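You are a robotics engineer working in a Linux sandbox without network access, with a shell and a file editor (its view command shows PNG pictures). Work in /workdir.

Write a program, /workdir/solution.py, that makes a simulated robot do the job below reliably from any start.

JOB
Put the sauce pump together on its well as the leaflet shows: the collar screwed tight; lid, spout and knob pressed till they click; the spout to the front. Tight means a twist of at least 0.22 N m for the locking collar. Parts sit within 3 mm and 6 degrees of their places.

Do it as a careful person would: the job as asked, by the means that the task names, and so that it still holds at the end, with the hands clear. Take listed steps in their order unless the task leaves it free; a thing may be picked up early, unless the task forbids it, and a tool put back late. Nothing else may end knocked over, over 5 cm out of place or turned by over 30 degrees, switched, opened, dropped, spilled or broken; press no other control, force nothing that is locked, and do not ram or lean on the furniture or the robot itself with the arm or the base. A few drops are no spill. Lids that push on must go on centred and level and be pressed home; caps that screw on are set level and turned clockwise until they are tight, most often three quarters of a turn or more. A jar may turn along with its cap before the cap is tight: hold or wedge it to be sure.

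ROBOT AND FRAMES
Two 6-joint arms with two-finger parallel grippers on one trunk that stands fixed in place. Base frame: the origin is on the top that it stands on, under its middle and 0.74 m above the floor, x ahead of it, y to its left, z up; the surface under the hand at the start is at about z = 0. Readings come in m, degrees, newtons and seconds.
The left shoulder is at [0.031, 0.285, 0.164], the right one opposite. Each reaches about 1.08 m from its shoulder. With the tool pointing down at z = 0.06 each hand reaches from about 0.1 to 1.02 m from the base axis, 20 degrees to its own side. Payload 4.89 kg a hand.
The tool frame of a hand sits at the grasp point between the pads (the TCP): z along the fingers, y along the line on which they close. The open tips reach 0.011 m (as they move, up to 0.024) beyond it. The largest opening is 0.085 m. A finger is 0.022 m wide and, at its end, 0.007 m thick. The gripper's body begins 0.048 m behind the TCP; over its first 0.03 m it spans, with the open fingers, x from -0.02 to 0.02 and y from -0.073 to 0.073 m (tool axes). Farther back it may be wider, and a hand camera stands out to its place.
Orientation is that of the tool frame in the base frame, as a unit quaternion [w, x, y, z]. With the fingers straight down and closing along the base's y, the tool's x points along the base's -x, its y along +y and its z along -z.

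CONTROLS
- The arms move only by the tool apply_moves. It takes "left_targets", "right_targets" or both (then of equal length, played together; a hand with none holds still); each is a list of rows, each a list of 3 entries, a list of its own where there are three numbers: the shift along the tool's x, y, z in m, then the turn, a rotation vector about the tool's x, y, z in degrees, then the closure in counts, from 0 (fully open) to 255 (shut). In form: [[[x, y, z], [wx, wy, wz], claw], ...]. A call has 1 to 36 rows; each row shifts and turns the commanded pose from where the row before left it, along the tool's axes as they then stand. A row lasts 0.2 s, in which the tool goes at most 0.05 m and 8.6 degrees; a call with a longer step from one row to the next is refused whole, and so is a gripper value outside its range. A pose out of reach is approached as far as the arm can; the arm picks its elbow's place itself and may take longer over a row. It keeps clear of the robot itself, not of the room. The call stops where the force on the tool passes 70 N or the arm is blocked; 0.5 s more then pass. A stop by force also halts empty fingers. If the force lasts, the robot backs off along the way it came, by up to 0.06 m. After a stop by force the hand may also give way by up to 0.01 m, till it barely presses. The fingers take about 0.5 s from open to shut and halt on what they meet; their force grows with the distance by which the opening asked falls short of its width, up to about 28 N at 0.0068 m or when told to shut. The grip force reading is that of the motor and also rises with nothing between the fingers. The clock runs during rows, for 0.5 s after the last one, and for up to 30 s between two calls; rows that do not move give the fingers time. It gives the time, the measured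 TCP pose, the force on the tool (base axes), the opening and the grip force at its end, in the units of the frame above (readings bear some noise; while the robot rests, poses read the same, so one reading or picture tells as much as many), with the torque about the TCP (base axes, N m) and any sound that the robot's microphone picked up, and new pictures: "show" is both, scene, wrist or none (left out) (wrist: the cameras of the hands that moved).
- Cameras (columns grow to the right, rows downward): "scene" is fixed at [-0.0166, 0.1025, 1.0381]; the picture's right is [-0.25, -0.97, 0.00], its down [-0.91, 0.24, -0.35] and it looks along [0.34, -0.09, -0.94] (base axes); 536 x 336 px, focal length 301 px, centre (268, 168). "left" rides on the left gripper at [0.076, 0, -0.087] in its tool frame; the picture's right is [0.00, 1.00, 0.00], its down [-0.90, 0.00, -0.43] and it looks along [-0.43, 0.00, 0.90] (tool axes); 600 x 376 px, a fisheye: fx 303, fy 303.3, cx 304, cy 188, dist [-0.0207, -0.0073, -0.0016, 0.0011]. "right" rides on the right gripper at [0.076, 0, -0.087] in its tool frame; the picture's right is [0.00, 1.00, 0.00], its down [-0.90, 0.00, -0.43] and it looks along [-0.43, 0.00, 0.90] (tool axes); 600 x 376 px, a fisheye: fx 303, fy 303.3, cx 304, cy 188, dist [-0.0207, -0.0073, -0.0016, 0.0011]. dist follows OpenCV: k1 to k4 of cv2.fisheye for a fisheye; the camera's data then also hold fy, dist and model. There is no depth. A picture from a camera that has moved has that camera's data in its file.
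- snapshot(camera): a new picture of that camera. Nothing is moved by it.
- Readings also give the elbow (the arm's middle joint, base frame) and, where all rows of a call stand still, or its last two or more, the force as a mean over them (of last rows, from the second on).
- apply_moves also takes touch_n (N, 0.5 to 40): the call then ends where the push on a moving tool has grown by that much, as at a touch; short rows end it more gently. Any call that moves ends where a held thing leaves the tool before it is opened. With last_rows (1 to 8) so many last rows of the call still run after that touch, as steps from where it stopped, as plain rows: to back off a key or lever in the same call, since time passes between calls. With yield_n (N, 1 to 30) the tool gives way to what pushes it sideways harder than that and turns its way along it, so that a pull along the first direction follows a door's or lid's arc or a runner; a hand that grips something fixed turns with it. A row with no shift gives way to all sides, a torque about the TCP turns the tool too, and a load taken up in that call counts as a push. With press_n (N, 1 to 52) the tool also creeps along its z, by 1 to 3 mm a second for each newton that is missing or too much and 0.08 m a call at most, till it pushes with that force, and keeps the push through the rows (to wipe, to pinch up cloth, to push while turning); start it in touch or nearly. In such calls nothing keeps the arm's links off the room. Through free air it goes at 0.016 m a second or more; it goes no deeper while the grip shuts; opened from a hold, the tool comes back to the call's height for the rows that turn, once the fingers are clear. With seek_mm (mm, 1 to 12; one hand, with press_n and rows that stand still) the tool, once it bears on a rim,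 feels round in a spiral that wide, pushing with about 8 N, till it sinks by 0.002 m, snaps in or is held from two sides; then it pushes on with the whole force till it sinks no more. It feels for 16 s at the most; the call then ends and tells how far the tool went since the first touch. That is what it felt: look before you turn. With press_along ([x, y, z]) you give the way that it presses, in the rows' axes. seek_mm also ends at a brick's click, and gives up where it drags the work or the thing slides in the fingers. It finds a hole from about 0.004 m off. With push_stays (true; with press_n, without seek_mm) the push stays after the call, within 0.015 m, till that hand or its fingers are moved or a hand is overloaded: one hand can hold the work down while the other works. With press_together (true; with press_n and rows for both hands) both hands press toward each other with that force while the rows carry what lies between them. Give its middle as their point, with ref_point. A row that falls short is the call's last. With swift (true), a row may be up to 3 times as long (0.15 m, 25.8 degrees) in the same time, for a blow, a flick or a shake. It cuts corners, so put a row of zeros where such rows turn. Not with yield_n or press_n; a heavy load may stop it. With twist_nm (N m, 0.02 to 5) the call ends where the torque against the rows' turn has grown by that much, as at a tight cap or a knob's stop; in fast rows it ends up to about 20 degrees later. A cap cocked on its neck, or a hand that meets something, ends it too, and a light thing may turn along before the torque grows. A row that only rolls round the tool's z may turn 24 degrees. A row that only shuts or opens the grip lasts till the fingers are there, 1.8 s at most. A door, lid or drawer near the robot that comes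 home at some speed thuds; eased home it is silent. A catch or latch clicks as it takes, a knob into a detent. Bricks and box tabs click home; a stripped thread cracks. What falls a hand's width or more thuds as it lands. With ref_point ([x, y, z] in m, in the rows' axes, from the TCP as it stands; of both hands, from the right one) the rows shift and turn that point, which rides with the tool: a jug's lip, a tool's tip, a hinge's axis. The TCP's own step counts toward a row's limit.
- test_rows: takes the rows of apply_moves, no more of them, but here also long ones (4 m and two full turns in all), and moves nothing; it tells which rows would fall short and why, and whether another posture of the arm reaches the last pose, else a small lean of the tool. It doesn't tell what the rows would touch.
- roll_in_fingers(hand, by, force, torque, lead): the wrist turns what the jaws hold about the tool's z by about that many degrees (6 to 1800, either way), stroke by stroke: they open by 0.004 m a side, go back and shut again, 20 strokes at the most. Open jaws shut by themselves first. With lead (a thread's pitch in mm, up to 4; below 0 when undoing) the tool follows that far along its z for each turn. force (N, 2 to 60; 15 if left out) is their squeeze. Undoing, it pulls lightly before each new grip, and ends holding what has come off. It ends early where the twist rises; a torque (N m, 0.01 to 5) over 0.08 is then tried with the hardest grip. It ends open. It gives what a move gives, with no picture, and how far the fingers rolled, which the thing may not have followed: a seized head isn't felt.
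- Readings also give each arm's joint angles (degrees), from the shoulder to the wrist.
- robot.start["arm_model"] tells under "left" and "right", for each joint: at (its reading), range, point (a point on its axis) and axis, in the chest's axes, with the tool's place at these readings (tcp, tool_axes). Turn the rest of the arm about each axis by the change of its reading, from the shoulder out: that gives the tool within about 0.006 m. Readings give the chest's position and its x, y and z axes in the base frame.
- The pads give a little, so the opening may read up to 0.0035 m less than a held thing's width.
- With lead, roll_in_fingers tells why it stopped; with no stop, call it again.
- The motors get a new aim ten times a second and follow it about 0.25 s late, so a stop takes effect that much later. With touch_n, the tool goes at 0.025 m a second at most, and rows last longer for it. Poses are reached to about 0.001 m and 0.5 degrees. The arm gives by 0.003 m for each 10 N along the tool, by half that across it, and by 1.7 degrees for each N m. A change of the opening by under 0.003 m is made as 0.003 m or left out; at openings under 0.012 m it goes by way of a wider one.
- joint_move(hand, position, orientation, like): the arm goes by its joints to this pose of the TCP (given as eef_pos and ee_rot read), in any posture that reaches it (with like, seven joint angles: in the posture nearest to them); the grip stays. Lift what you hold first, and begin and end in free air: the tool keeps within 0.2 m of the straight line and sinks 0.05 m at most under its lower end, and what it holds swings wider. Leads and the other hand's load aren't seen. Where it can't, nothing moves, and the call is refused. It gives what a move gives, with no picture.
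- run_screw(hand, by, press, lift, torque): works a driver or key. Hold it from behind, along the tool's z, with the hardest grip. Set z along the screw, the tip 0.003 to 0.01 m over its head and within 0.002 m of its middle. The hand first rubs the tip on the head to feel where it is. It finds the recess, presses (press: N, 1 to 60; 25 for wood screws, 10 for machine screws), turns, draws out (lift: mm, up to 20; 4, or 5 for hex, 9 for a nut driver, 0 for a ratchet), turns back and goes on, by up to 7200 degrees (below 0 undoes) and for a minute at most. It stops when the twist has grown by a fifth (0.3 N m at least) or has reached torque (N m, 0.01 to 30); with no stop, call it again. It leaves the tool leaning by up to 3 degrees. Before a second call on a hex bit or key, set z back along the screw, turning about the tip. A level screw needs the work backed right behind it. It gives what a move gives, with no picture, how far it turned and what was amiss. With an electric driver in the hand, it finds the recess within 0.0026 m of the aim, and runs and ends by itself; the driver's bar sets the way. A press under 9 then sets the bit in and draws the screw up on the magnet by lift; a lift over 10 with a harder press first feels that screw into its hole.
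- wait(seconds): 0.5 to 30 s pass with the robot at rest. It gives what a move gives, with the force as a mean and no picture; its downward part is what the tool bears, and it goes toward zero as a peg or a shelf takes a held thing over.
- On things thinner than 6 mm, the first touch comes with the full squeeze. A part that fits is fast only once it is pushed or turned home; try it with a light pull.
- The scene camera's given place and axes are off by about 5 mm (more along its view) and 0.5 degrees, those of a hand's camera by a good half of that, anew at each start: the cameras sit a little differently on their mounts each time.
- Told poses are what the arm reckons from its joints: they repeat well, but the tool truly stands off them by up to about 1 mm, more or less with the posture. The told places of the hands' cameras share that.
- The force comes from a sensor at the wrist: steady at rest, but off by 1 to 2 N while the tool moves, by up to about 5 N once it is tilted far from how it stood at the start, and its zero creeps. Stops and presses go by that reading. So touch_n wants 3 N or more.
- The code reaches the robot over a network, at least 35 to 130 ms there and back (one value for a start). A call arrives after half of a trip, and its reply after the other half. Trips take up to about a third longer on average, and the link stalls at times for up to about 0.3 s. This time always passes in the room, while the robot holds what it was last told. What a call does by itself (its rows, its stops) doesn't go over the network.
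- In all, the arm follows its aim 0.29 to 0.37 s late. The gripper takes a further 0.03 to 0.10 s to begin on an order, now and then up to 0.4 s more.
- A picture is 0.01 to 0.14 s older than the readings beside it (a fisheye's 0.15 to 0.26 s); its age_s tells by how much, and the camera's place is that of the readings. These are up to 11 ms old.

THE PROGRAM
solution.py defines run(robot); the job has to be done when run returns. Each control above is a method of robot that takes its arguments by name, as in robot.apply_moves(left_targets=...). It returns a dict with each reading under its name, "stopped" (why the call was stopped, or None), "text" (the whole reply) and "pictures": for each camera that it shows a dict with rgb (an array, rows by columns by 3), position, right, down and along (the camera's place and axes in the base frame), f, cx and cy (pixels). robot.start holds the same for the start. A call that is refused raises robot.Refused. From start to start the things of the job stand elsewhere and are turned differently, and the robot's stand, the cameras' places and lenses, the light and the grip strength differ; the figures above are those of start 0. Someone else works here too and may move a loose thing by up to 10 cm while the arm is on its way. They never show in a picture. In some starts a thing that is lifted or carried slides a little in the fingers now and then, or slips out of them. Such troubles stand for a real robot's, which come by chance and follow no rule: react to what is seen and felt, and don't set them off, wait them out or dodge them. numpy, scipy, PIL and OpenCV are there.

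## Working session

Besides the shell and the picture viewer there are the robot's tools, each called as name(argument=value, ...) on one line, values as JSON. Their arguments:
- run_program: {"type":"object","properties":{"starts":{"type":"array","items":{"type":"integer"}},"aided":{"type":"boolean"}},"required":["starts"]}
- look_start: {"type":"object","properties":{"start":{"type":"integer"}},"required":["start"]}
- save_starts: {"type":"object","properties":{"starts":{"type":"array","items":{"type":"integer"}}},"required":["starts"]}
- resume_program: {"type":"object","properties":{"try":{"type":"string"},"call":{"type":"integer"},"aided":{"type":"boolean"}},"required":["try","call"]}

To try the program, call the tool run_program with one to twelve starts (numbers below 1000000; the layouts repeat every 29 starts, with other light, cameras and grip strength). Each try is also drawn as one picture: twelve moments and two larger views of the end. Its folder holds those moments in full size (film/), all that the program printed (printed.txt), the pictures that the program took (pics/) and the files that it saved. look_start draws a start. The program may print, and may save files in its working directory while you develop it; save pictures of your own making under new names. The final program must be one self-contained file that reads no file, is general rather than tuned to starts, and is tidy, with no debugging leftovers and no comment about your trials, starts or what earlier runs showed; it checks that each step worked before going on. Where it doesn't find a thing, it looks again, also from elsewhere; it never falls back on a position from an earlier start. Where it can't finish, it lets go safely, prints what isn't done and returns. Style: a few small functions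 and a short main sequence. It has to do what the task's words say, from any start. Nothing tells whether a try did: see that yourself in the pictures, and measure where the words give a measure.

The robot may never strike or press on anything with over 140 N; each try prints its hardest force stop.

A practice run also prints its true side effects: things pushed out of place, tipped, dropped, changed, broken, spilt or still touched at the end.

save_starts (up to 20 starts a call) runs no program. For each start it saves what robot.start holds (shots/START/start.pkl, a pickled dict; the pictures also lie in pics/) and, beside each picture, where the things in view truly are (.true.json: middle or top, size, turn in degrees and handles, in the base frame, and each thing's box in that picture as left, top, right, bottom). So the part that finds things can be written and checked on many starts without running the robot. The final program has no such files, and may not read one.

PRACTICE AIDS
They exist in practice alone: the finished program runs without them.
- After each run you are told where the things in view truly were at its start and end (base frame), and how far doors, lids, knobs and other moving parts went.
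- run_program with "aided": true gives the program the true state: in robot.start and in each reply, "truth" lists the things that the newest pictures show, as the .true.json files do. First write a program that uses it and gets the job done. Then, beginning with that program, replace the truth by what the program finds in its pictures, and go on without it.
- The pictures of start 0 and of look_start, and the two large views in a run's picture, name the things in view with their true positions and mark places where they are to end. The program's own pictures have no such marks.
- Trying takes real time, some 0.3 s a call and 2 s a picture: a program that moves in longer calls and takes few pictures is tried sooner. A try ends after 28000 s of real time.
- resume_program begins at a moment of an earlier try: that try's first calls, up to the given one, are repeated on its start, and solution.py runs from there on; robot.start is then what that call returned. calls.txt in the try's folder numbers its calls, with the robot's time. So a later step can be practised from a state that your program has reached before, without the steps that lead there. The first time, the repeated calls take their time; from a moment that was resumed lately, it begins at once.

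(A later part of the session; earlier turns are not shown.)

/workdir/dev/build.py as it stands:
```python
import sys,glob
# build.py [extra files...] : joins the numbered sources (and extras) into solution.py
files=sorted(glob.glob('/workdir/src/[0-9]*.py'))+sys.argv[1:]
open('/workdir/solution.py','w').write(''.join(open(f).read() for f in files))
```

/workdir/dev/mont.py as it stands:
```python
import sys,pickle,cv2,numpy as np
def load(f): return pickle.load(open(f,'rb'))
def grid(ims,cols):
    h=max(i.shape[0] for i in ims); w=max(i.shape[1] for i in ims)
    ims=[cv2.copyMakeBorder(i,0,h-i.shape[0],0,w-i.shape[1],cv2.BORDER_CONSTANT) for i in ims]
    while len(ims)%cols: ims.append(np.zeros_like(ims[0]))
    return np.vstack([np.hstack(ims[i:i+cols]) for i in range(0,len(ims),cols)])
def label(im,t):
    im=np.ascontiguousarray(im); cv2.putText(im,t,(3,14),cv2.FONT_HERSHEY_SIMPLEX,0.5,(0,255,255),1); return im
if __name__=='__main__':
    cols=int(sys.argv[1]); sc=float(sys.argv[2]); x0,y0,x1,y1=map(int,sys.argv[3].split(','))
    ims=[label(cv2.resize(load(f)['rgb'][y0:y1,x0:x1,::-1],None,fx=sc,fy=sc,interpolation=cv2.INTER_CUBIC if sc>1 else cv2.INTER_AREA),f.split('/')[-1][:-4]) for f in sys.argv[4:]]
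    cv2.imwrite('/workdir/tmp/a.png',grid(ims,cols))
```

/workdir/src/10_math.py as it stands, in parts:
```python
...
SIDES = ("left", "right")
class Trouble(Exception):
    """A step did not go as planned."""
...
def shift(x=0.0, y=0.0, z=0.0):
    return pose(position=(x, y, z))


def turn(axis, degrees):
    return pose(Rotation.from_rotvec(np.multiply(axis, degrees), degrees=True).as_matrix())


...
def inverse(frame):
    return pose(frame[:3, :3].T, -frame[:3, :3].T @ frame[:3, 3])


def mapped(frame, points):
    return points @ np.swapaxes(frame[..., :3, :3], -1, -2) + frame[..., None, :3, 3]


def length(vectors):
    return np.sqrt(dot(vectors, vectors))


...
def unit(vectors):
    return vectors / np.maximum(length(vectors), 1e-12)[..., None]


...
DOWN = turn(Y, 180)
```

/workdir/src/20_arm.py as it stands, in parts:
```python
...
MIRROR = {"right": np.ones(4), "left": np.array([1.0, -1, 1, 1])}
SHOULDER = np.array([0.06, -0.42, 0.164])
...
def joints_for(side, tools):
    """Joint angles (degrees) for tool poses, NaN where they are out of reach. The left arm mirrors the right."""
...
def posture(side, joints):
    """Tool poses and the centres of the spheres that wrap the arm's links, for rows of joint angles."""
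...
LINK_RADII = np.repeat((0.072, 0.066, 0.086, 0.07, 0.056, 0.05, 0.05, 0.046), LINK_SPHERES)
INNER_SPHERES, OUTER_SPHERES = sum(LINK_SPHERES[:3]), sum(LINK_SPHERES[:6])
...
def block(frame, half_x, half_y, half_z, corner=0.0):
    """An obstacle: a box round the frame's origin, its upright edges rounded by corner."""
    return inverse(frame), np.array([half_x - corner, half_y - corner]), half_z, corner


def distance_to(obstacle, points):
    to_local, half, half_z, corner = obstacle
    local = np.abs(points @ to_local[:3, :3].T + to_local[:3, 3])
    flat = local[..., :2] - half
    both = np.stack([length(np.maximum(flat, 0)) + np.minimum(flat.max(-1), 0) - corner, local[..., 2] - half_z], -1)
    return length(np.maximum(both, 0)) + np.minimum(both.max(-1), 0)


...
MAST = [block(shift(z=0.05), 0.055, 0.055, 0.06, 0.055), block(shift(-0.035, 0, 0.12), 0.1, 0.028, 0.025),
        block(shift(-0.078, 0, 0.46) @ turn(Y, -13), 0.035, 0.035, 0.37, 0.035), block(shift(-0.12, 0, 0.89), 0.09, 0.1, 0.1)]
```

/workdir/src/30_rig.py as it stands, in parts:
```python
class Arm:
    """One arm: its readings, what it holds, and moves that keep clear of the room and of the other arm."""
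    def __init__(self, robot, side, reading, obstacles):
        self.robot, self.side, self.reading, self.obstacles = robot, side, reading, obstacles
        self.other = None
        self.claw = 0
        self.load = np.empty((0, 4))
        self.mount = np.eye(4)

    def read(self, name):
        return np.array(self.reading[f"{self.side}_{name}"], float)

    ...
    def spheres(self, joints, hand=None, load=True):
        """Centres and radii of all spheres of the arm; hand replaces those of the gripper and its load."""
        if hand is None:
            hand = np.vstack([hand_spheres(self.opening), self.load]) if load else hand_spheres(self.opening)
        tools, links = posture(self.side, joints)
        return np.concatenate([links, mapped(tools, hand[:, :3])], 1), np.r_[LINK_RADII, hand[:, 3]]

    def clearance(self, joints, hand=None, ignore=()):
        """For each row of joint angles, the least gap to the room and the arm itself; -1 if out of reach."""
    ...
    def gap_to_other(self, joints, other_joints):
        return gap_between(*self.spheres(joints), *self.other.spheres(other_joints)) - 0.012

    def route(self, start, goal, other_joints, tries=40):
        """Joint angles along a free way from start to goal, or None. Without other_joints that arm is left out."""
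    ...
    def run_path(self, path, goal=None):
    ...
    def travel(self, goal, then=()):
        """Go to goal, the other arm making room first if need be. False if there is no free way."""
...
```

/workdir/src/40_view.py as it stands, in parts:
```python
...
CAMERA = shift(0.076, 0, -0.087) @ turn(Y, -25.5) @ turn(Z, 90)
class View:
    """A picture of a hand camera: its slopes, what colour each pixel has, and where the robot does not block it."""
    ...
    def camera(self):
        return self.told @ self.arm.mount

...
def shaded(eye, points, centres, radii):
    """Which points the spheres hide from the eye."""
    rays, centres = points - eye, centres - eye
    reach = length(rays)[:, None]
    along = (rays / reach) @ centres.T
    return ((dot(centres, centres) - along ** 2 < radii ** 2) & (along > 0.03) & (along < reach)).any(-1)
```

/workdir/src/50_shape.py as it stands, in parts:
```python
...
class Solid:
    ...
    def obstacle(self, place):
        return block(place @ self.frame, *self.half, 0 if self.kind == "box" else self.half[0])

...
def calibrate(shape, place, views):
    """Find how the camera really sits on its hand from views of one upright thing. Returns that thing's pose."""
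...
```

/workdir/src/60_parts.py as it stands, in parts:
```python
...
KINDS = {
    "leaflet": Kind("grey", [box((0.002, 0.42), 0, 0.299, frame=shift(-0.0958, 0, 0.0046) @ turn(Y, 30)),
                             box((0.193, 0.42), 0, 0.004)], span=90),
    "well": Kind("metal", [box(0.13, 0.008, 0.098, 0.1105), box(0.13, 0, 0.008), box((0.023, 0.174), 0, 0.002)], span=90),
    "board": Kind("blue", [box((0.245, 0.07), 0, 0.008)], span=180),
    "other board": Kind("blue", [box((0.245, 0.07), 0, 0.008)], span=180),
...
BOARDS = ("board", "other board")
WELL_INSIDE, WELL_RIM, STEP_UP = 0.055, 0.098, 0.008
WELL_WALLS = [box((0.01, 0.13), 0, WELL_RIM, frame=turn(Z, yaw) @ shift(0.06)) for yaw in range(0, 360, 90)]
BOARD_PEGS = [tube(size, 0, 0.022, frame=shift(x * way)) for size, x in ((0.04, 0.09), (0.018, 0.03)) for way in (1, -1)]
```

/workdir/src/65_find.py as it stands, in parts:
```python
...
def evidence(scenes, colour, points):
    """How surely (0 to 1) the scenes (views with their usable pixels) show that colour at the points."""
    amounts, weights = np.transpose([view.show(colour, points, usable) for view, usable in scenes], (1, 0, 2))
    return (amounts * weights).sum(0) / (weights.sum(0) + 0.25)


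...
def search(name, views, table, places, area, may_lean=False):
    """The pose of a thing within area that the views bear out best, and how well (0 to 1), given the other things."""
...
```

```bash
cd /workdir && python3 - <<'E'
s=open('src/60_parts.py').read()
L=s.split('\n'); i=[k for k,l in enumerate(L) if l.startswith('    "spout"')][0]
L[i:i+3]=[L[i+2]]+L[i:i+2]
open('src/60_parts.py','w').write('\n'.join(L))
s=open('src/30_rig.py').read()
s=s.replace('''        self.mount = np.eye(4)
''','''        self.mount = np.eye(4)
        self.well = None
''')
open('src/30_rig.py','w').write(s)
E
cat > src/70_look.py <<'E'


# ---------------------------------------------------------------- looking round

TABLE_CELLS = grid((0, -0.72), (0.55, 0.73), 0.04).reshape(-1, 3) + 0.01 * Z
LIKELY, SURE = 0.25, 0.33


class Bench:
    """The two arms, and what is known of the things before them."""

    def __init__(self, robot):
        reading = dict(robot.start)
        self.obstacles, self.places, self.table = {}, {}, None
        self.arms = left, right = [Arm(robot, side, reading, self.obstacles) for side in SIDES]
        left.other, right.other = right, left
        self.need = np.ones(len(TABLE_CELLS))

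    def note(self, name, place):
        shape = KINDS[name].shape
        solids = WELL_WALLS + shape[1:] if name == "well" else shape + BOARD_PEGS * (name in BOARDS)
        self.places[name], self.obstacles[name] = place, [solid.obstacle(place) for solid in solids]

    def forget(self, name):
        self.places.pop(name, None)
        self.obstacles.pop(name, None)

    def view(self, arm, picture=None):
        self.need *= 1 - 0.65 * sight(arm, arm.joints, TABLE_CELLS)
        return View(arm, picture or arm.call("snapshot", camera=arm.side)["pictures"][arm.side])


def sight(arm, joints, points):
    """How well (0 to 1) the arm's camera would see each of the points from these joint angles."""
    tools, links = posture(arm.side, joints)
    eye, local = (tools[0] @ CAMERA)[:3, 3], mapped(inverse(tools[0] @ CAMERA), points)
    across, down = unit(local[:, :2]).T * np.degrees(np.arccos(unit(local)[:, 2]))
    good = (np.abs(across) < 49) & (down > -33) & (down < np.where(np.abs(across) < 12, 25, 6))
    good &= eye[2] - points[:, 2] > 0.4 * length(local)
    others, radii = arm.other.spheres(arm.other.joints, load=False)
    radii = np.r_[LINK_RADII[:OUTER_SPHERES], radii].clip(0, 0.072) + 0.01
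    good[good] = ~shaded(eye, points[good], np.vstack([links[0, :OUTER_SPHERES], others[0]]), radii)
    rays = points[good, None] + unit(eye - points[good])[:, None] * np.arange(0.02, 0.25, 0.012)[:, None]
    good[good] = np.min([distance_to(part, rays).min(-1) for part in MAST[:3] + arm.obstacles.get("well", [])], 0) > 0.004
    return good * np.clip((0.75 - length(local)) / 0.3, 0, 1)


def lookouts(arm, keep_swing):
    """Joint angles of free, high poses from which the camera looks down on the table."""
    rng = np.random.default_rng()
    tools = [shift(*rng.uniform((0.08, -0.7, 0.22), (0.6, 0.7, 0.38))) @ turn(Z, rng.uniform(-180, 180)) @ DOWN
             @ turn(Y, rng.uniform(-10, 20)) for _ in range(5000 if keep_swing else 500)]
    joints = joints_for(arm.side, tools)
    if keep_swing:
        joints = joints[np.abs(joints[:, 0] - arm.joints[0]) < 8]
        joints[:, 0] = arm.joints[0]
    joints = joints[arm.clearance(joints) > 0.012]
    return joints[arm.gap_to_other(joints, arm.other.joints) > 0.01]


def look_round(bench, arms, count, interest=1.0, keep_swing=False):
    """Take up to count pictures, each of as much as can be of the table's parts that are in need of one."""
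    views = []
    for _ in range(count):
        options = [(sight(arm, joints, TABLE_CELLS) @ (bench.need * interest)
                    * (1 - np.abs((joints - arm.joints) / (600, 900, 900, 900, 900, 1500)).sum()), arm, joints)
                   for arm in arms for joints in lookouts(arm, keep_swing)]
        for _, arm, joints in sorted(options, key=lambda option: -option[0])[:60]:
            path = arm.route(arm.joints, joints, arm.other.joints, tries=0)
            if path is not None and not (keep_swing and np.ptp(path[:, 0]) > 2):
                arm.run_path(path)
                views.append(bench.view(arm))
                break
    return views


def look_at(bench, arms, point, distance, slants):
    """Take pictures of a point from nearby, one for each slant and each from another side, as far as can be."""
    views, bearings = [], np.arange(0, 360, 15)
    around = point + 0.015 * np.array([0 * X, X, Y, -X, -Y])
    for slant in slants:
        taken, options = [unit(view.camera[:2, 3] - point[:2]) for view in views], []
        for arm, farther, steeper in itertools.product(arms, (0, 0.04, 0.09, 0.16), (0, 12, -12, 24)):
            tools = [shift(*point) @ turn(Z, bearing + 180) @ DOWN @ turn(Y, steeper - slant) @ shift(z=-distance - farther)
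                     @ turn(Y, 16) @ shift(*-CAMERA[:3, 3]) for bearing in bearings]
            joints = joints_for(arm.side, tools)
            for tool, there, bearing, room in zip(tools, joints, bearings, arm.clearance(joints)):
                seen = sight(arm, there, around) if room > 0.008 else [0]
                if seen[0]:
                    sameness = max([way @ turn(Z, bearing)[:2, 0] for way in taken] + [0])
                    effort = np.abs((there - arm.joints) / (100, 150, 150, 300, 300, 300)).sum()
                    options.append((effort + 25 * farther + abs(steeper) / 15 + 4 * sameness - 5 * seen.mean(), arm, tool))
        for _, arm, tool in sorted(options, key=lambda option: option[0])[:12]:
            if arm.travel(tool):
                views.append(bench.view(arm))
                break
    return views


def measure_table(bench, views):
    """Note how far the table has been seen to reach, and keep the arms from the walls behind it and to its left."""
    cells = grid((-0.2, -1.1), (0.9, 1.1), 0.015).reshape(-1, 3)
    beige = cells[evidence([(view, view.free) for view in views], "beige", cells) > 0.6]
    bench.table = np.percentile(beige[:, :2], (0.5, 99.5), axis=0)
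    back, side = np.maximum(bench.table[1] + (0.01, 0.08), (0.67, 0.62))
    bench.obstacles["walls"] = [block(shift(back + 0.5), 0.5, 2, 2), block(shift(y=side + 0.5), 2, 0.5, 2)]


def find_all(bench, views):
    """Find each thing anew, leaving out what those before it explain. Returns how surely each was found."""
    measure_table(bench, views)
    found, scores = {}, {}
    for name in KINDS:
        place, scores[name] = search(name, views, bench.table, found, bench.table)
        if scores[name] > LIKELY:
            found[name] = place
            bench.note(name, place)
    return scores


def calibrate_arms(bench):
    """Learn from pictures of the well how each camera sits on its hand, and where each arm finds the well."""
    views = []
    for arm in bench.arms:
        own = look_at(bench, [arm], bench.places["well"][:3, 3] + WELL_RIM * Z, 0.2, (12, 40, 20, 40))
        if len(own) < 2:
            raise Trouble(f"the {arm.side} arm cannot look at the well")
        arm.well = calibrate(KINDS["well"].shape, bench.places["well"], own)
        views += own
    return views


def survey(bench, robot):
    """Find everything. The shoulders sweep low over the table, so they stay still until it has been seen round them."""
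    views = [bench.view(arm, robot.start["pictures"][arm.side]) for arm in bench.arms]
    bench.obstacles["leaflet"] = [block(shift(0.7, 0, 0.13), 0.25, 0.65, 0.14)]
    measure_table(bench, views)
    for arm in bench.arms:
        near = length((TABLE_CELLS - SHOULDER * MIRROR[arm.side][:3])[:, :2]) < 0.27
        views += look_round(bench, [arm], 2, np.where(near, 1, 0.05), keep_swing=True)
    scores = find_all(bench, views)
    for _ in range(8):
        if bench.arms[0].well is None and scores["well"] > SURE:
            views += calibrate_arms(bench)
        views += look_round(bench, bench.arms, 3)
        scores = find_all(bench, views)
        if bench.arms[0].well is not None and min(scores.values()) > SURE:
            break
    return scores
E
cat > dev/rec.py <<'E'


import pickle, time
np.set_printoptions(precision=4, suppress=True, linewidth=160)
REC = {"n": 0, "tag": "", "truth": None, "t0": time.time()}
_log = open("log.txt", "w")
def note(*a):
    print(f"{time.time() - REC['t0']:5.0f}", *a, file=_log, flush=True)
_call = Arm.call
def call(self, control, **k):
    r = _call(self, control, **k)
    if r.get("truth"): REC["truth"] = r["truth"]
    REC["calls"] = REC.get("calls", 0) + 1
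    if control != "snapshot":
        extra = [l for l in r['text'].split('\n') if not l.split(":")[0].strip().startswith(("left", "right", "time", "chest")) and l.strip()]
        note(f"  #{REC['calls']}", self.side[0], control[:5], {a: (len(b) if a.endswith("targets") else np.round(b, 2).tolist()) for a, b in k.items()}, 'tcp', self.tool[:3, 3], 'F', self.read('force').round(1),
             'Tz', self.read('torque').round(2)[2], 'o', round(self.opening, 4), '|', ' / '.join(extra)[:250])
    return r
Arm.call = call
_view = Bench.view
def view(self, arm, picture=None):
    REC["truth"] = None if picture is None else arm.reading.get("truth")
    v = _view(self, arm, picture)
    REC["n"] += 1
    d = dict(v.picture)
    d.update(hand=arm.side, truth=REC["truth"], tag=REC["tag"], mount=arm.mount, places=dict(self.places),
             state={k: x for k, x in arm.reading.items() if k.startswith(SIDES) and k not in SIDES or k == "time"})
    d["rgb"] = cv2.imencode(".png", d["rgb"])[1]
    v.name = f"v{REC['n']:03d}_{REC['tag']}"; v.truth = REC["truth"]
    pickle.dump(d, open(v.name + ".pkl", "wb")); note("view", v.name, arm.side)
    return v
Bench.view = view
E
python3 - <<'E'
s=open('/workdir/dev/mont.py').read()
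s=s.replace("def load(f): return pickle.load(open(f,'rb'))","def load(f):\n    d=pickle.load(open(f,'rb'))\n    if d['rgb'].ndim<3: d['rgb']=cv2.imdecode(d['rgb'],1)\n    return d")
open('/workdir/dev/mont.py','w').write(s)
E
cat > dev/collect4.py <<'E'

_find_all = find_all
def find_all(bench, views):
    s = _find_all(bench, views)
    note("found", len(views), {k: round(float(v), 2) for k, v in s.items()})
    pickle.dump((bench.places, s, bench.table, len(views)), open(f"found{len(views):02d}.pkl", "wb"))
    return s
def run(robot):
    bench = Bench(robot); REC["tag"] = "survey"
    try:
        s = survey(bench, robot)
        print(REC["n"], {k: round(float(v), 2) for k, v in s.items() if v < .4})
    except Trouble as t:
        print("trouble", t)
    pickle.dump((bench.places, bench.table, [(a.mount, a.well, a.joints) for a in bench.arms]), open("bench.pkl", "wb"))
E
python3 dev/build.py dev/rec.py dev/collect4.py; df -h /workdir | tail -1; du -sh runs; (time timeout 500 python3 dev/fake.py 0) 2>&1 | tail; cat tmp/fake_start0/log.txt | cut -c1-150 | head -30
```

```text
/dev/vda        252G  2.2G   79G   3% /
603M	runs
30 {'leaflet': 0.15, 'well': 0.07, 'board': 0.0, 'other board': 0.0, 'lid': 0.11, 'knob': 0.1, 'ring': 0.07, 'collar': 0.0, 'barrel': 0.15, 'spout': 0.12, 'plunger': 0.12, 'spring': 0.13, 'ball': 0.12}
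start 0 time 125 calls 58

real	2m43.795s
user	3m58.323s
sys	0m12.651s
    0 view v001_survey left
    0 view v002_survey right
    1   #1 l apply {'left_targets': 27} tcp [0.278  0.2441 0.2825] F [0. 0. 0.] Tz 0.0 o 0.085 | 
    1 view v003_survey left
    2   #3 l apply {'left_targets': 12} tcp [0.157  0.2709 0.3212] F [0. 0. 0.] Tz 0.0 o 0.085 | 
    2 view v004_survey left
    2   #5 r apply {'right_targets': 12} tcp [ 0.296  -0.296   0.3114] F [0. 0. 0.] Tz 0.0 o 0.085 | 
    2 view v005_survey right
    3   #7 r apply {'right_targets': 26} tcp [ 0.3597 -0.3112  0.2811] F [0. 0. 0.] Tz 0.0 o 0.085 | 
    3 view v006_survey right
   12 found 6 {'leaflet': 0.46, 'well': 0.06, 'board': 0.0, 'other board': 0.0, 'lid': 0.15, 'knob': 0.18, 'ring': 0.29, 'collar': 0.16, 'barrel': 0.2
   13   #9 l apply {'left_targets': 30} tcp [0.3201 0.2797 0.3511] F [0. 0. 0.] Tz 0.0 o 0.085 | 
   13 view v007_survey left
   14   #11 l apply {'left_targets': 19} tcp [0.1543 0.6643 0.2621] F [0. 0. 0.] Tz 0.0 o 0.085 | 
   14 view v008_survey left
   15   #13 r apply {'right_targets': 10} tcp [ 0.4311 -0.4453  0.2957] F [0. 0. 0.] Tz 0.0 o 0.085 | 
   15 view v009_survey right
   25 found 9 {'leaflet': 0.12, 'well': 0.15, 'board': 0.0, 'other board': 0.0, 'lid': 0.22, 'knob': 0.13, 'ring': 0.23, 'collar': 0.19, 'barrel': 0.1
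   26   #15 r apply {'right_targets': 25} tcp [ 0.2602 -0.0454  0.2362] F [0. 0. 0.] Tz 0.0 o 0.085 | 
   26 view v010_survey right
   27   #17 r apply {'right_targets': 12} tcp [0.2095 0.0643 0.2905] F [0. 0. 0.] Tz 0.0 o 0.085 | 
   27 view v011_survey right
   28   #19 r apply {'right_targets': 19} tcp [ 0.3475 -0.4439  0.299 ] F [0. 0. 0.] Tz 0.0 o 0.085 | 
   28 view v012_survey right
   41 found 12 {'leaflet': 0.11, 'well': 0.04, 'board': 0.0, 'other board': 0.0, 'lid': 0.12, 'knob': 0.11, 'ring': 0.18, 'collar': 0.19, 'barrel': 0.
   42   #21 l apply {'left_targets': 5} tcp [0.1806 0.5888 0.3287] F [0. 0. 0.] Tz 0.0 o 0.085 | 
   42 view v013_survey left
   43   #23 r apply {'right_targets': 12} tcp [ 0.1475 -0.6542  0.2771] F [0. 0. 0.] Tz 0.0 o 0.085 | 
   43 view v014_survey right
   44   #25 l apply {'left_targets': 15} tcp [0.3383 0.3889 0.3129] F [0. 0. 0.] Tz 0.0 o 0.085 | 
```

run_program(starts=[20,16,27], aided=true)

```text
start 20: the program ran to its end; ended at 565 s after 77 calls; force stops 0; side effects: none; picture: runs/025_start20/film.png
truly, at the start (base frame, m): pump barrel middle [0.171, 0.26, 0.048], turned 49.0 degrees; valve ball middle [0.172, 0.542, 0.008], turned 169.0 degrees; pump spring middle [0.391, 0.359, 0.025], turned -13.0 degrees; pump plunger middle [0.25, 0.608, 0.061], turned -77.0 degrees; portion ring middle [0.173, 0.194, 0.008], turned 147.0 degrees; well lid middle [0.474, 0.014, 0.017], turned 130.0 degrees; locking collar middle [0.404, -0.129, 0.013], turned 150.0 degrees; spout head middle [0.32, 0.208, 0.015], turned 16.0 degrees; pump knob middle [0.157, -0.121, 0.013], turned -27.0 degrees; leaflet middle [0.589, 0.375, 0.133], turned -96.0 degrees; drying board middle [0.27, 0.52, 0.012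], turned -77.0 degrees; drying board middle [0.253, -0.01, 0.011], turned -90.0 degrees
truly, at the end (base frame, m): pump barrel middle [0.171, 0.26, 0.048], turned 49.0 degrees; valve ball middle [0.172, 0.542, 0.008], turned 169.0 degrees; pump spring middle [0.391, 0.359, 0.025], turned -13.0 degrees; pump plunger middle [0.25, 0.608, 0.061], turned -77.0 degrees; portion ring middle [0.173, 0.194, 0.008], turned 147.0 degrees; well lid middle [0.474, 0.014, 0.017], turned 130.0 degrees; locking collar middle [0.404, -0.129, 0.013], turned 150.0 degrees; spout head middle [0.32, 0.208, 0.015], turned 16.0 degrees; pump knob middle [0.157, -0.121, 0.013], turned -27.0 degrees; drying board middle [0.27, 0.52, 0.012], turned -77.0 degrees; drying board middle [0.253, -0.01, 0.011], turned -90.0 degrees; leaflet middle [0.589, 0.375, 0.133], turned -96.0 degrees
38 {'spout': 0.28, 'plunger': 0.3, 'spring': 0.39, 'ball': 0.36}

start 16: the program ran to its end; ended at 108 s after 33 calls; force stops 0; side effects: none; picture: runs/025_start16/film.png
truly, at the start (base frame, m): pump barrel middle [0.006, -0.084, 0.048], turned 180.0 degrees; valve ball middle [0.286, 0.102, 0.008], turned 169.0 degrees; pump spring middle [0.28, -0.065, 0.025], turned 94.0 degrees; pump plunger middle [0.188, 0.134, 0.061], turned -92.0 degrees; well lid middle [0.34, -0.415, 0.017], turned 171.0 degrees; locking collar middle [0.118, -0.239, 0.013], turned 93.0 degrees; spout head middle [0.323, -0.602, 0.01], turned -172.0 degrees; pump knob middle [0.139, -0.685, 0.013], turned 37.0 degrees; leaflet middle [0.548, -0.252, 0.133], turned -90.0 degrees
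truly, at the end (base frame, m): pump barrel middle [0.006, -0.084, 0.048], turned 180.0 degrees; valve ball middle [0.286, 0.102, 0.008], turned 169.0 degrees; pump spring middle [0.28, -0.065, 0.025], turned 94.0 degrees; portion ring middle [0.062, -0.24, 0.008], turned -93.0 degrees; well lid middle [0.34, -0.415, 0.017], turned 171.0 degrees; locking collar middle [0.118, -0.239, 0.013], turned 93.0 degrees; spout head middle [0.323, -0.602, 0.01], turned -172.0 degrees; pump knob middle [0.139, -0.685, 0.013], turned 37.0 degrees; drying board middle [0.185, 0.044, 0.012], turned -92.0 degrees; leaflet middle [0.548, -0.252, 0.133], turned -90.0 degrees; drying board middle [0.203, -0.46, 0.011], turned -90.0 degrees
17 {}

start 27: the program ran to its end; ended at 103 s after 32 calls; force stops 0; side effects: none; picture: runs/025_start27/film.png
truly, at the start (base frame, m): pump barrel middle [0.188, 0.352, 0.048], turned -49.0 degrees; valve ball middle [0.194, 0.218, 0.008], turned 69.0 degrees; pump spring middle [0.154, 0.198, 0.025], turned 80.0 degrees; pump plunger middle [0.297, 0.528, 0.061], turned -88.0 degrees; portion ring middle [0.405, 0.236, 0.008], turned 10.0 degrees; well lid middle [0.409, -0.167, 0.017], turned -125.0 degrees; locking collar middle [0.268, 0.02, 0.019], turned -105.0 degrees; spout head middle [0.122, -0.145, 0.01], turned -112.0 degrees; pump knob middle [0.156, -0.269, 0.013], turned 110.0 degrees; leaflet middle [0.578, 0.216, 0.133], turned -79.0 degrees; drying board middle [0.301, 0.439, 0.012], turned -88.0 degrees
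truly, at the end (base frame, m): pump barrel middle [0.188, 0.352, 0.048], turned -49.0 degrees; valve ball middle [0.194, 0.218, 0.008], turned 69.0 degrees; pump spring middle [0.154, 0.198, 0.025], turned 80.0 degrees; pump plunger middle [0.297, 0.528, 0.061], turned -88.0 degrees; portion ring middle [0.405, 0.236, 0.008], turned 10.0 degrees; well lid middle [0.409, -0.167, 0.017], turned -125.0 degrees; locking collar middle [0.268, 0.02, 0.019], turned -105.0 degrees; spout head middle [0.122, -0.145, 0.01], turned -112.0 degrees; pump knob middle [0.156, -0.269, 0.013], turned 110.0 degrees; drying board middle [0.301, 0.439, 0.012], turned -88.0 degrees; leaflet middle [0.578, 0.216, 0.133], turned -79.0 degrees
17 {}
```

```bash
cd /workdir; for d in runs/025*; do echo $d; grep found $d/log.txt; tail -1 $d/log.txt; done
```

```text
runs/025_start16
   38 found 6 {'leaflet': 0.56, 'well': 0.56, 'board': 0.81, 'other board': 0.6, 'lid': 0.67, 'knob': 0.8, 'ring': 0.45, 'collar': 0.39, 'barrel': 0.42, 'spout': 0.58, 'plunger': 0.4, 'spring': 0.48, 'ball': 0.27}
  183 found 17 {'leaflet': 0.62, 'well': 0.77, 'board': 0.83, 'other board': 0.77, 'lid': 0.74, 'knob': 0.76, 'ring': 0.77, 'collar': 0.65, 'barrel': 0.41, 'spout': 0.57, 'plunger': 0.54, 'spring': 0.63, 'ball': 0.48}
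  183 found 17 {'leaflet': 0.62, 'well': 0.77, 'board': 0.83, 'other board': 0.77, 'lid': 0.74, 'knob': 0.76, 'ring': 0.77, 'collar': 0.65, 'barrel': 0.41, 'spout': 0.57, 'plunger': 0.54, 'spring': 0.63, 'ball': 0.48}
runs/025_start20
   44 found 6 {'leaflet': 0.57, 'well': 0.54, 'board': 0.72, 'other board': 0.67, 'lid': 0.57, 'knob': 0.54, 'ring': 0.6, 'collar': 0.51, 'barrel': 0.5, 'spout': 0.23, 'plunger': 0.38, 'spring': 0.44, 'ball': 0.31}
  173 found 17 {'leaflet': 0.6, 'well': 0.51, 'board': 0.68, 'other board': 0.6, 'lid': 0.64, 'knob': 0.74, 'ring': 0.51, 'collar': 0.54, 'barrel': 0.45, 'spout': 0.17, 'plunger': 0.43, 'spring': 0.46, 'ball': 0.26}
  283 found 20 {'leaflet': 0.54, 'well': 0.51, 'board': 0.66, 'other board': 0.59, 'lid': 0.64, 'knob': 0.77, 'ring': 0.49, 'collar': 0.55, 'barrel': 0.45, 'spout': 0.17, 'plunger': 0.35, 'spring': 0.45, 'ball': 0.27}
  396 found 23 {'leaflet': 0.54, 'well': 0.51, 'board': 0.66, 'other board': 0.59, 'lid': 0.64, 'knob': 0.8, 'ring': 0.49, 'collar': 0.61, 'barrel': 0.45, 'spout': 0.17, 'plunger': 0.35, 'spring': 0.45, 'ball': 0.27}
  513 found 26 {'leaflet': 0.54, 'well': 0.51, 'board': 0.7, 'other board': 0.65, 'lid': 0.64, 'knob': 0.72, 'ring': 0.48, 'collar': 0.61, 'barrel': 0.44, 'spout': 0.17, 'plunger': 0.36, 'spring': 0.46, 'ball': 0.27}
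  657 found 29 {'leaflet': 0.54, 'well': 0.52, 'board': 0.69, 'other board': 0.65, 'lid': 0.63, 'knob': 0.71, 'ring': 0.48, 'collar': 0.61, 'barrel': 0.44, 'spout': 0.17, 'plunger': 0.35, 'spring': 0.46, 'ball': 0.27}
  794 found 32 {'leaflet': 0.54, 'well': 0.51, 'board': 0.7, 'other board': 0.65, 'lid': 0.67, 'knob': 0.79, 'ring': 0.48, 'collar': 0.65, 'barrel': 0.44, 'spout': 0.17, 'plunger': 0.34, 'spring': 0.46, 'ball': 0.26}
  903 found 35 {'leaflet': 0.51, 'well': 0.52, 'board': 0.7, 'other board': 0.65, 'lid': 0.67, 'knob': 0.8, 'ring': 0.49, 'collar': 0.65, 'barrel': 0.45, 'spout': 0.28, 'plunger': 0.29, 'spring': 0.39, 'ball': 0.36}
 1034 found 38 {'leaflet': 0.52, 'well': 0.52, 'board': 0.7, 'other board': 0.65, 'lid': 0.67, 'knob': 0.8, 'ring': 0.49, 'collar': 0.66, 'barrel': 0.45, 'spout': 0.28, 'plunger': 0.3, 'spring': 0.39, 'ball': 0.36}
 1034 found 38 {'leaflet': 0.52, 'well': 0.52, 'board': 0.7, 'other board': 0.65, 'lid': 0.67, 'knob': 0.8, 'ring': 0.49, 'collar': 0.66, 'barrel': 0.45, 'spout': 0.28, 'plunger': 0.3, 'spring': 0.39, 'ball': 0.36}
runs/025_start27
   47 found 6 {'leaflet': 0.62, 'well': 0.6, 'board': 0.76, 'other board': 0.72, 'lid': 0.69, 'knob': 0.77, 'ring': 0.68, 'collar': 0.44, 'barrel': 0.5, 'spout': 0.53, 'plunger': 0.47, 'spring': 0.44, 'ball': 0.39}
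  167 found 17 {'leaflet': 0.68, 'well': 0.76, 'board': 0.83, 'other board': 0.78, 'lid': 0.74, 'knob': 0.77, 'ring': 0.75, 'collar': 0.57, 'barrel': 0.64, 'spout': 0.56, 'plunger': 0.57, 'spring': 0.6, 'ball': 0.54}
  167 found 17 {'leaflet': 0.68, 'well': 0.76, 'board': 0.83, 'other board': 0.78, 'lid': 0.74, 'knob': 0.77, 'ring': 0.75, 'collar': 0.57, 'barrel': 0.64, 'spout': 0.56, 'plunger': 0.57, 'spring': 0.6, 'ball': 0.54}
```

```bash
cd /workdir && wc -l src/*.py dev/*.py && cat src/10_math.py src/20_arm.py
```

```text
    78 src/10_math.py
    94 src/20_arm.py
   158 src/30_rig.py
    93 src/40_view.py
   197 src/50_shape.py
    40 src/60_parts.py
   147 src/65_find.py
   149 src/70_look.py
     4 dev/build.py
    26 dev/collect1.py
    27 dev/collect2.py
    30 dev/collect3.py
    15 dev/collect4.py
    28 dev/dims.py
    21 dev/e1.py
     2 dev/e10.py
    27 dev/e2.py
    19 dev/e3.py
    21 dev/e4.py
    19 dev/e5.py
    19 dev/e6.py
    15 dev/e7.py
    25 dev/e8.py
    16 dev/e9.py
   107 dev/exp_lib.py
    33 dev/fake.py
    51 dev/lib0.py
    16 dev/mont.py
    50 dev/off.py
    32 dev/rec.py
     8 dev/sum.py
    15 dev/t1.py
    10 dev/t10.py
    10 dev/t11.py
    17 dev/t12.py
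    15 dev/t13.py
    19 dev/t14.py
    20 dev/t15.py
    11 dev/t16.py
    10 dev/t17.py
    15 dev/t18.py
    17 dev/t19.py
    23 dev/t2.py
    12 dev/t20.py
    16 dev/t3.py
     9 dev/t4.py
    14 dev/t5.py
    26 dev/t6.py
     9 dev/t7.py
     6 dev/t8.py
    14 dev/t9.py
  1855 total
import functools
import itertools

import cv2
import numpy as np
from scipy.ndimage import distance_transform_edt
from scipy.spatial.transform import Rotation

X, Y, Z = np.eye(3)
SIDES = ("left", "right")


class Trouble(Exception):
    """A step did not go as planned."""


# ---------------------------------------------------------------- poses (4 x 4 matrices)

def pose(rotation=np.eye(3), position=(0, 0, 0)):
    result = np.eye(4)
    result[:3, :3], result[:3, 3] = rotation, position
    return result


def shift(x=0.0, y=0.0, z=0.0):
    return pose(position=(x, y, z))


def turn(axis, degrees):
    return pose(Rotation.from_rotvec(np.multiply(axis, degrees), degrees=True).as_matrix())


def nudge(step):
    """The pose of a shift (m) and a rotation vector (radians)."""
    return pose(cv2.Rodrigues(np.asarray(step[3:], float))[0], step[:3])


def inverse(frame):
    return pose(frame[:3, :3].T, -frame[:3, :3].T @ frame[:3, 3])


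def mapped(frame, points):
    return points @ np.swapaxes(frame[..., :3, :3], -1, -2) + frame[..., None, :3, 3]


def length(vectors):
    return np.sqrt(dot(vectors, vectors))


def dot(a, b):
    return np.einsum("...i,...i->...", a, b)


def unit(vectors):
    return vectors / np.maximum(length(vectors), 1e-12)[..., None]


def rotation_between(a, b):
    """The rotation vector (degrees, in a's axes) that turns pose a to pose b."""
    return Rotation.from_matrix(a[:3, :3].T @ b[:3, :3]).as_rotvec(degrees=True)


def tilt_of(frame):
    return np.degrees(np.arccos(np.clip(frame[2, 2], -1, 1)))


def yaw_of(frame):
    return np.degrees(np.arctan2(frame[1, 0], frame[0, 0]))


def line(a, b, step=0.04, angle=7.0):
    """Poses on the straight way from a (left out) to b."""
    offset, rotation = b[:3, 3] - a[:3, 3], rotation_between(a, b)
    count = int(max(1, np.ceil(length(offset) / step), np.ceil(length(rotation) / angle)))
    return [shift(*offset * part) @ a @ turn(rotation, part) for part in np.arange(1, count + 1) / count]


DOWN = turn(Y, 180)


# ---------------------------------------------------------------- the arms and what they must keep clear of

MIRROR = {"right": np.ones(4), "left": np.array([1.0, -1, 1, 1])}
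SHOULDER = np.array([0.06, -0.42, 0.164])
UPPER_ARM, FOREARM, WRIST_SIDE, WRIST_LINK, HAND = 0.425, 0.392, 0.134, 0.1, 0.242
JOINT_RANGE = np.array([[-165, -90, 10, -60, 14, -168], [165, 105, 160, 268, 166, 168]])
WIDEST = 0.085


def joints_for(side, tools):
    """Joint angles (degrees) for tool poses, NaN where they are out of reach. The left arm mirrors the right."""
    tools = np.asarray(tools) * np.outer(MIRROR[side], MIRROR[side])
    tool_x, tool_z = tools[..., :3, 0], tools[..., :3, 2]
    wrist = tools[..., :3, 3] - HAND * tool_z - SHOULDER
    with np.errstate(invalid="ignore", divide="ignore"):
        swing = np.arctan2(wrist[..., 1], wrist[..., 0]) - np.arcsin(WRIST_SIDE / length(wrist[..., :2]))
        ahead = np.stack([np.cos(swing), np.sin(swing), 0 * swing], -1)
        aside = np.cross(Z, ahead)
        link = unit(np.cross(tool_z, aside))
        forward, upward = dot(wrist - WRIST_LINK * link, ahead), (wrist - WRIST_LINK * link)[..., 2]
        elbow = np.arccos((forward ** 2 + upward ** 2 - UPPER_ARM ** 2 - FOREARM ** 2) / (2 * UPPER_ARM * FOREARM))
        lift = np.arctan2(forward, upward) - np.arctan2(FOREARM * np.sin(elbow), UPPER_ARM + FOREARM * np.cos(elbow))
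        pitch = lift + elbow + np.arctan2(link[..., 2], dot(link, ahead))
        roll = np.arctan2(dot(np.cross(-link, tool_x), tool_z), dot(-link, tool_x))
        angles = np.degrees(np.stack([swing, lift, elbow, pitch, np.arccos(dot(tool_z, aside)), roll], -1))
        within = ((angles >= JOINT_RANGE[0]) & (angles <= JOINT_RANGE[1])).all(-1, keepdims=True)
    return np.where(within, angles, np.nan)


def posture(side, joints):
    """Tool poses and the centres of the spheres that wrap the arm's links, for rows of joint angles."""
    swing, lift, elbow, pitch, bend, roll = np.radians(np.atleast_2d(joints)).T[..., None]
    ahead = np.cos(swing) * X + np.sin(swing) * Y
    aside = np.cross(Z, ahead)
    upper, fore, link = (np.sin(a) * ahead + np.cos(a) * Z for a in (lift, lift + elbow, lift + elbow - pitch + np.pi / 2))
    tool_z = np.cos(bend) * aside + np.sin(bend) * np.cross(aside, link)
    tool_x = -np.cos(roll) * link - np.sin(roll) * np.cross(tool_z, link)
    base = SHOULDER + 0 * ahead
    knee = base + UPPER_ARM * upper
    first = knee + FOREARM * fore
    second = first + WRIST_SIDE * aside
    third = second + WRIST_LINK * link
    ends = [(base - 0.12 * Z, base + 0.02 * Z), (base, base + 0.16 * aside), (base + 0.138 * aside, knee + 0.138 * aside),
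            (knee + 0.16 * aside, knee), (knee, first), (first - 0.015 * aside, second),
            (second - 0.02 * link, third), (third - 0.02 * tool_z, third + 0.11 * tool_z)]
    centres = np.concatenate([np.linspace(a, b, count, axis=1) for (a, b), count in zip(ends, LINK_SPHERES)], 1)
    tools = np.tile(np.eye(4), (len(base), 1, 1))
    tools[:, :3] = np.stack([tool_x, np.cross(tool_z, tool_x), tool_z, third + HAND * tool_z], -1)
    return tools * np.outer(MIRROR[side], MIRROR[side]), centres * MIRROR[side][:3]


LINK_SPHERES = (4, 6, 11, 5, 10, 5, 4, 5)
LINK_RADII = np.repeat((0.072, 0.066, 0.086, 0.07, 0.056, 0.05, 0.05, 0.046), LINK_SPHERES)
INNER_SPHERES, OUTER_SPHERES = sum(LINK_SPHERES[:3]), sum(LINK_SPHERES[:6])


def tip_reach(opening):
    """How far the finger tips stand out beyond the TCP."""
    return np.sqrt(0.0575 ** 2 - (opening / 2 - 0.0057) ** 2) - 0.033


def hand_spheres(opening):
    """Spheres (x, y, z, radius in the tool frame) that wrap fingers, gripper and camera."""
    half, tip = opening / 2, tip_reach(opening)
    finger = [(x, half + 0.004, tip - back, 0.004) for x in (-0.008, 0, 0.008) for back in (0.003, 0.011, 0.021, 0.031)]
    finger += [(x, half + out, tip - back, 0.01) for x in (-0.009, 0.009) for out, back in ((0.01, 0.042), (0.023, 0.052))]
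    finger += [(0, half / 2 + 0.04, -0.062, 0.013), (0, 0.056, -0.082, 0.014), (0, 0.03, -0.075, 0.023)]
    body = [(0, 0, -0.1, 0.04), (0.086, 0, -0.104, 0.03), (0.058, 0, -0.125, 0.022)]
    return np.vstack([finger, np.multiply(finger, (1, -1, 1, 1)), body])


def block(frame, half_x, half_y, half_z, corner=0.0):
    """An obstacle: a box round the frame's origin, its upright edges rounded by corner."""
    return inverse(frame), np.array([half_x - corner, half_y - corner]), half_z, corner


def distance_to(obstacle, points):
    to_local, half, half_z, corner = obstacle
    local = np.abs(points @ to_local[:3, :3].T + to_local[:3, 3])
    flat = local[..., :2] - half
    both = np.stack([length(np.maximum(flat, 0)) + np.minimum(flat.max(-1), 0) - corner, local[..., 2] - half_z], -1)
    return length(np.maximum(both, 0)) + np.minimum(both.max(-1), 0)


def gap_between(centres, radii, other_centres, other_radii):
    square = dot(centres, centres)[..., None] + dot(other_centres, other_centres)[..., None, :]
    square = square - 2 * centres @ np.swapaxes(other_centres, -1, -2)
    return (np.sqrt(np.maximum(square, 0)) - radii[:, None] - other_radii).min((-1, -2))


MAST = [block(shift(z=0.05), 0.055, 0.055, 0.06, 0.055), block(shift(-0.035, 0, 0.12), 0.1, 0.028, 0.025),
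        block(shift(-0.078, 0, 0.46) @ turn(Y, -13), 0.035, 0.035, 0.37, 0.035), block(shift(-0.12, 0, 0.89), 0.09, 0.1, 0.1)]
```

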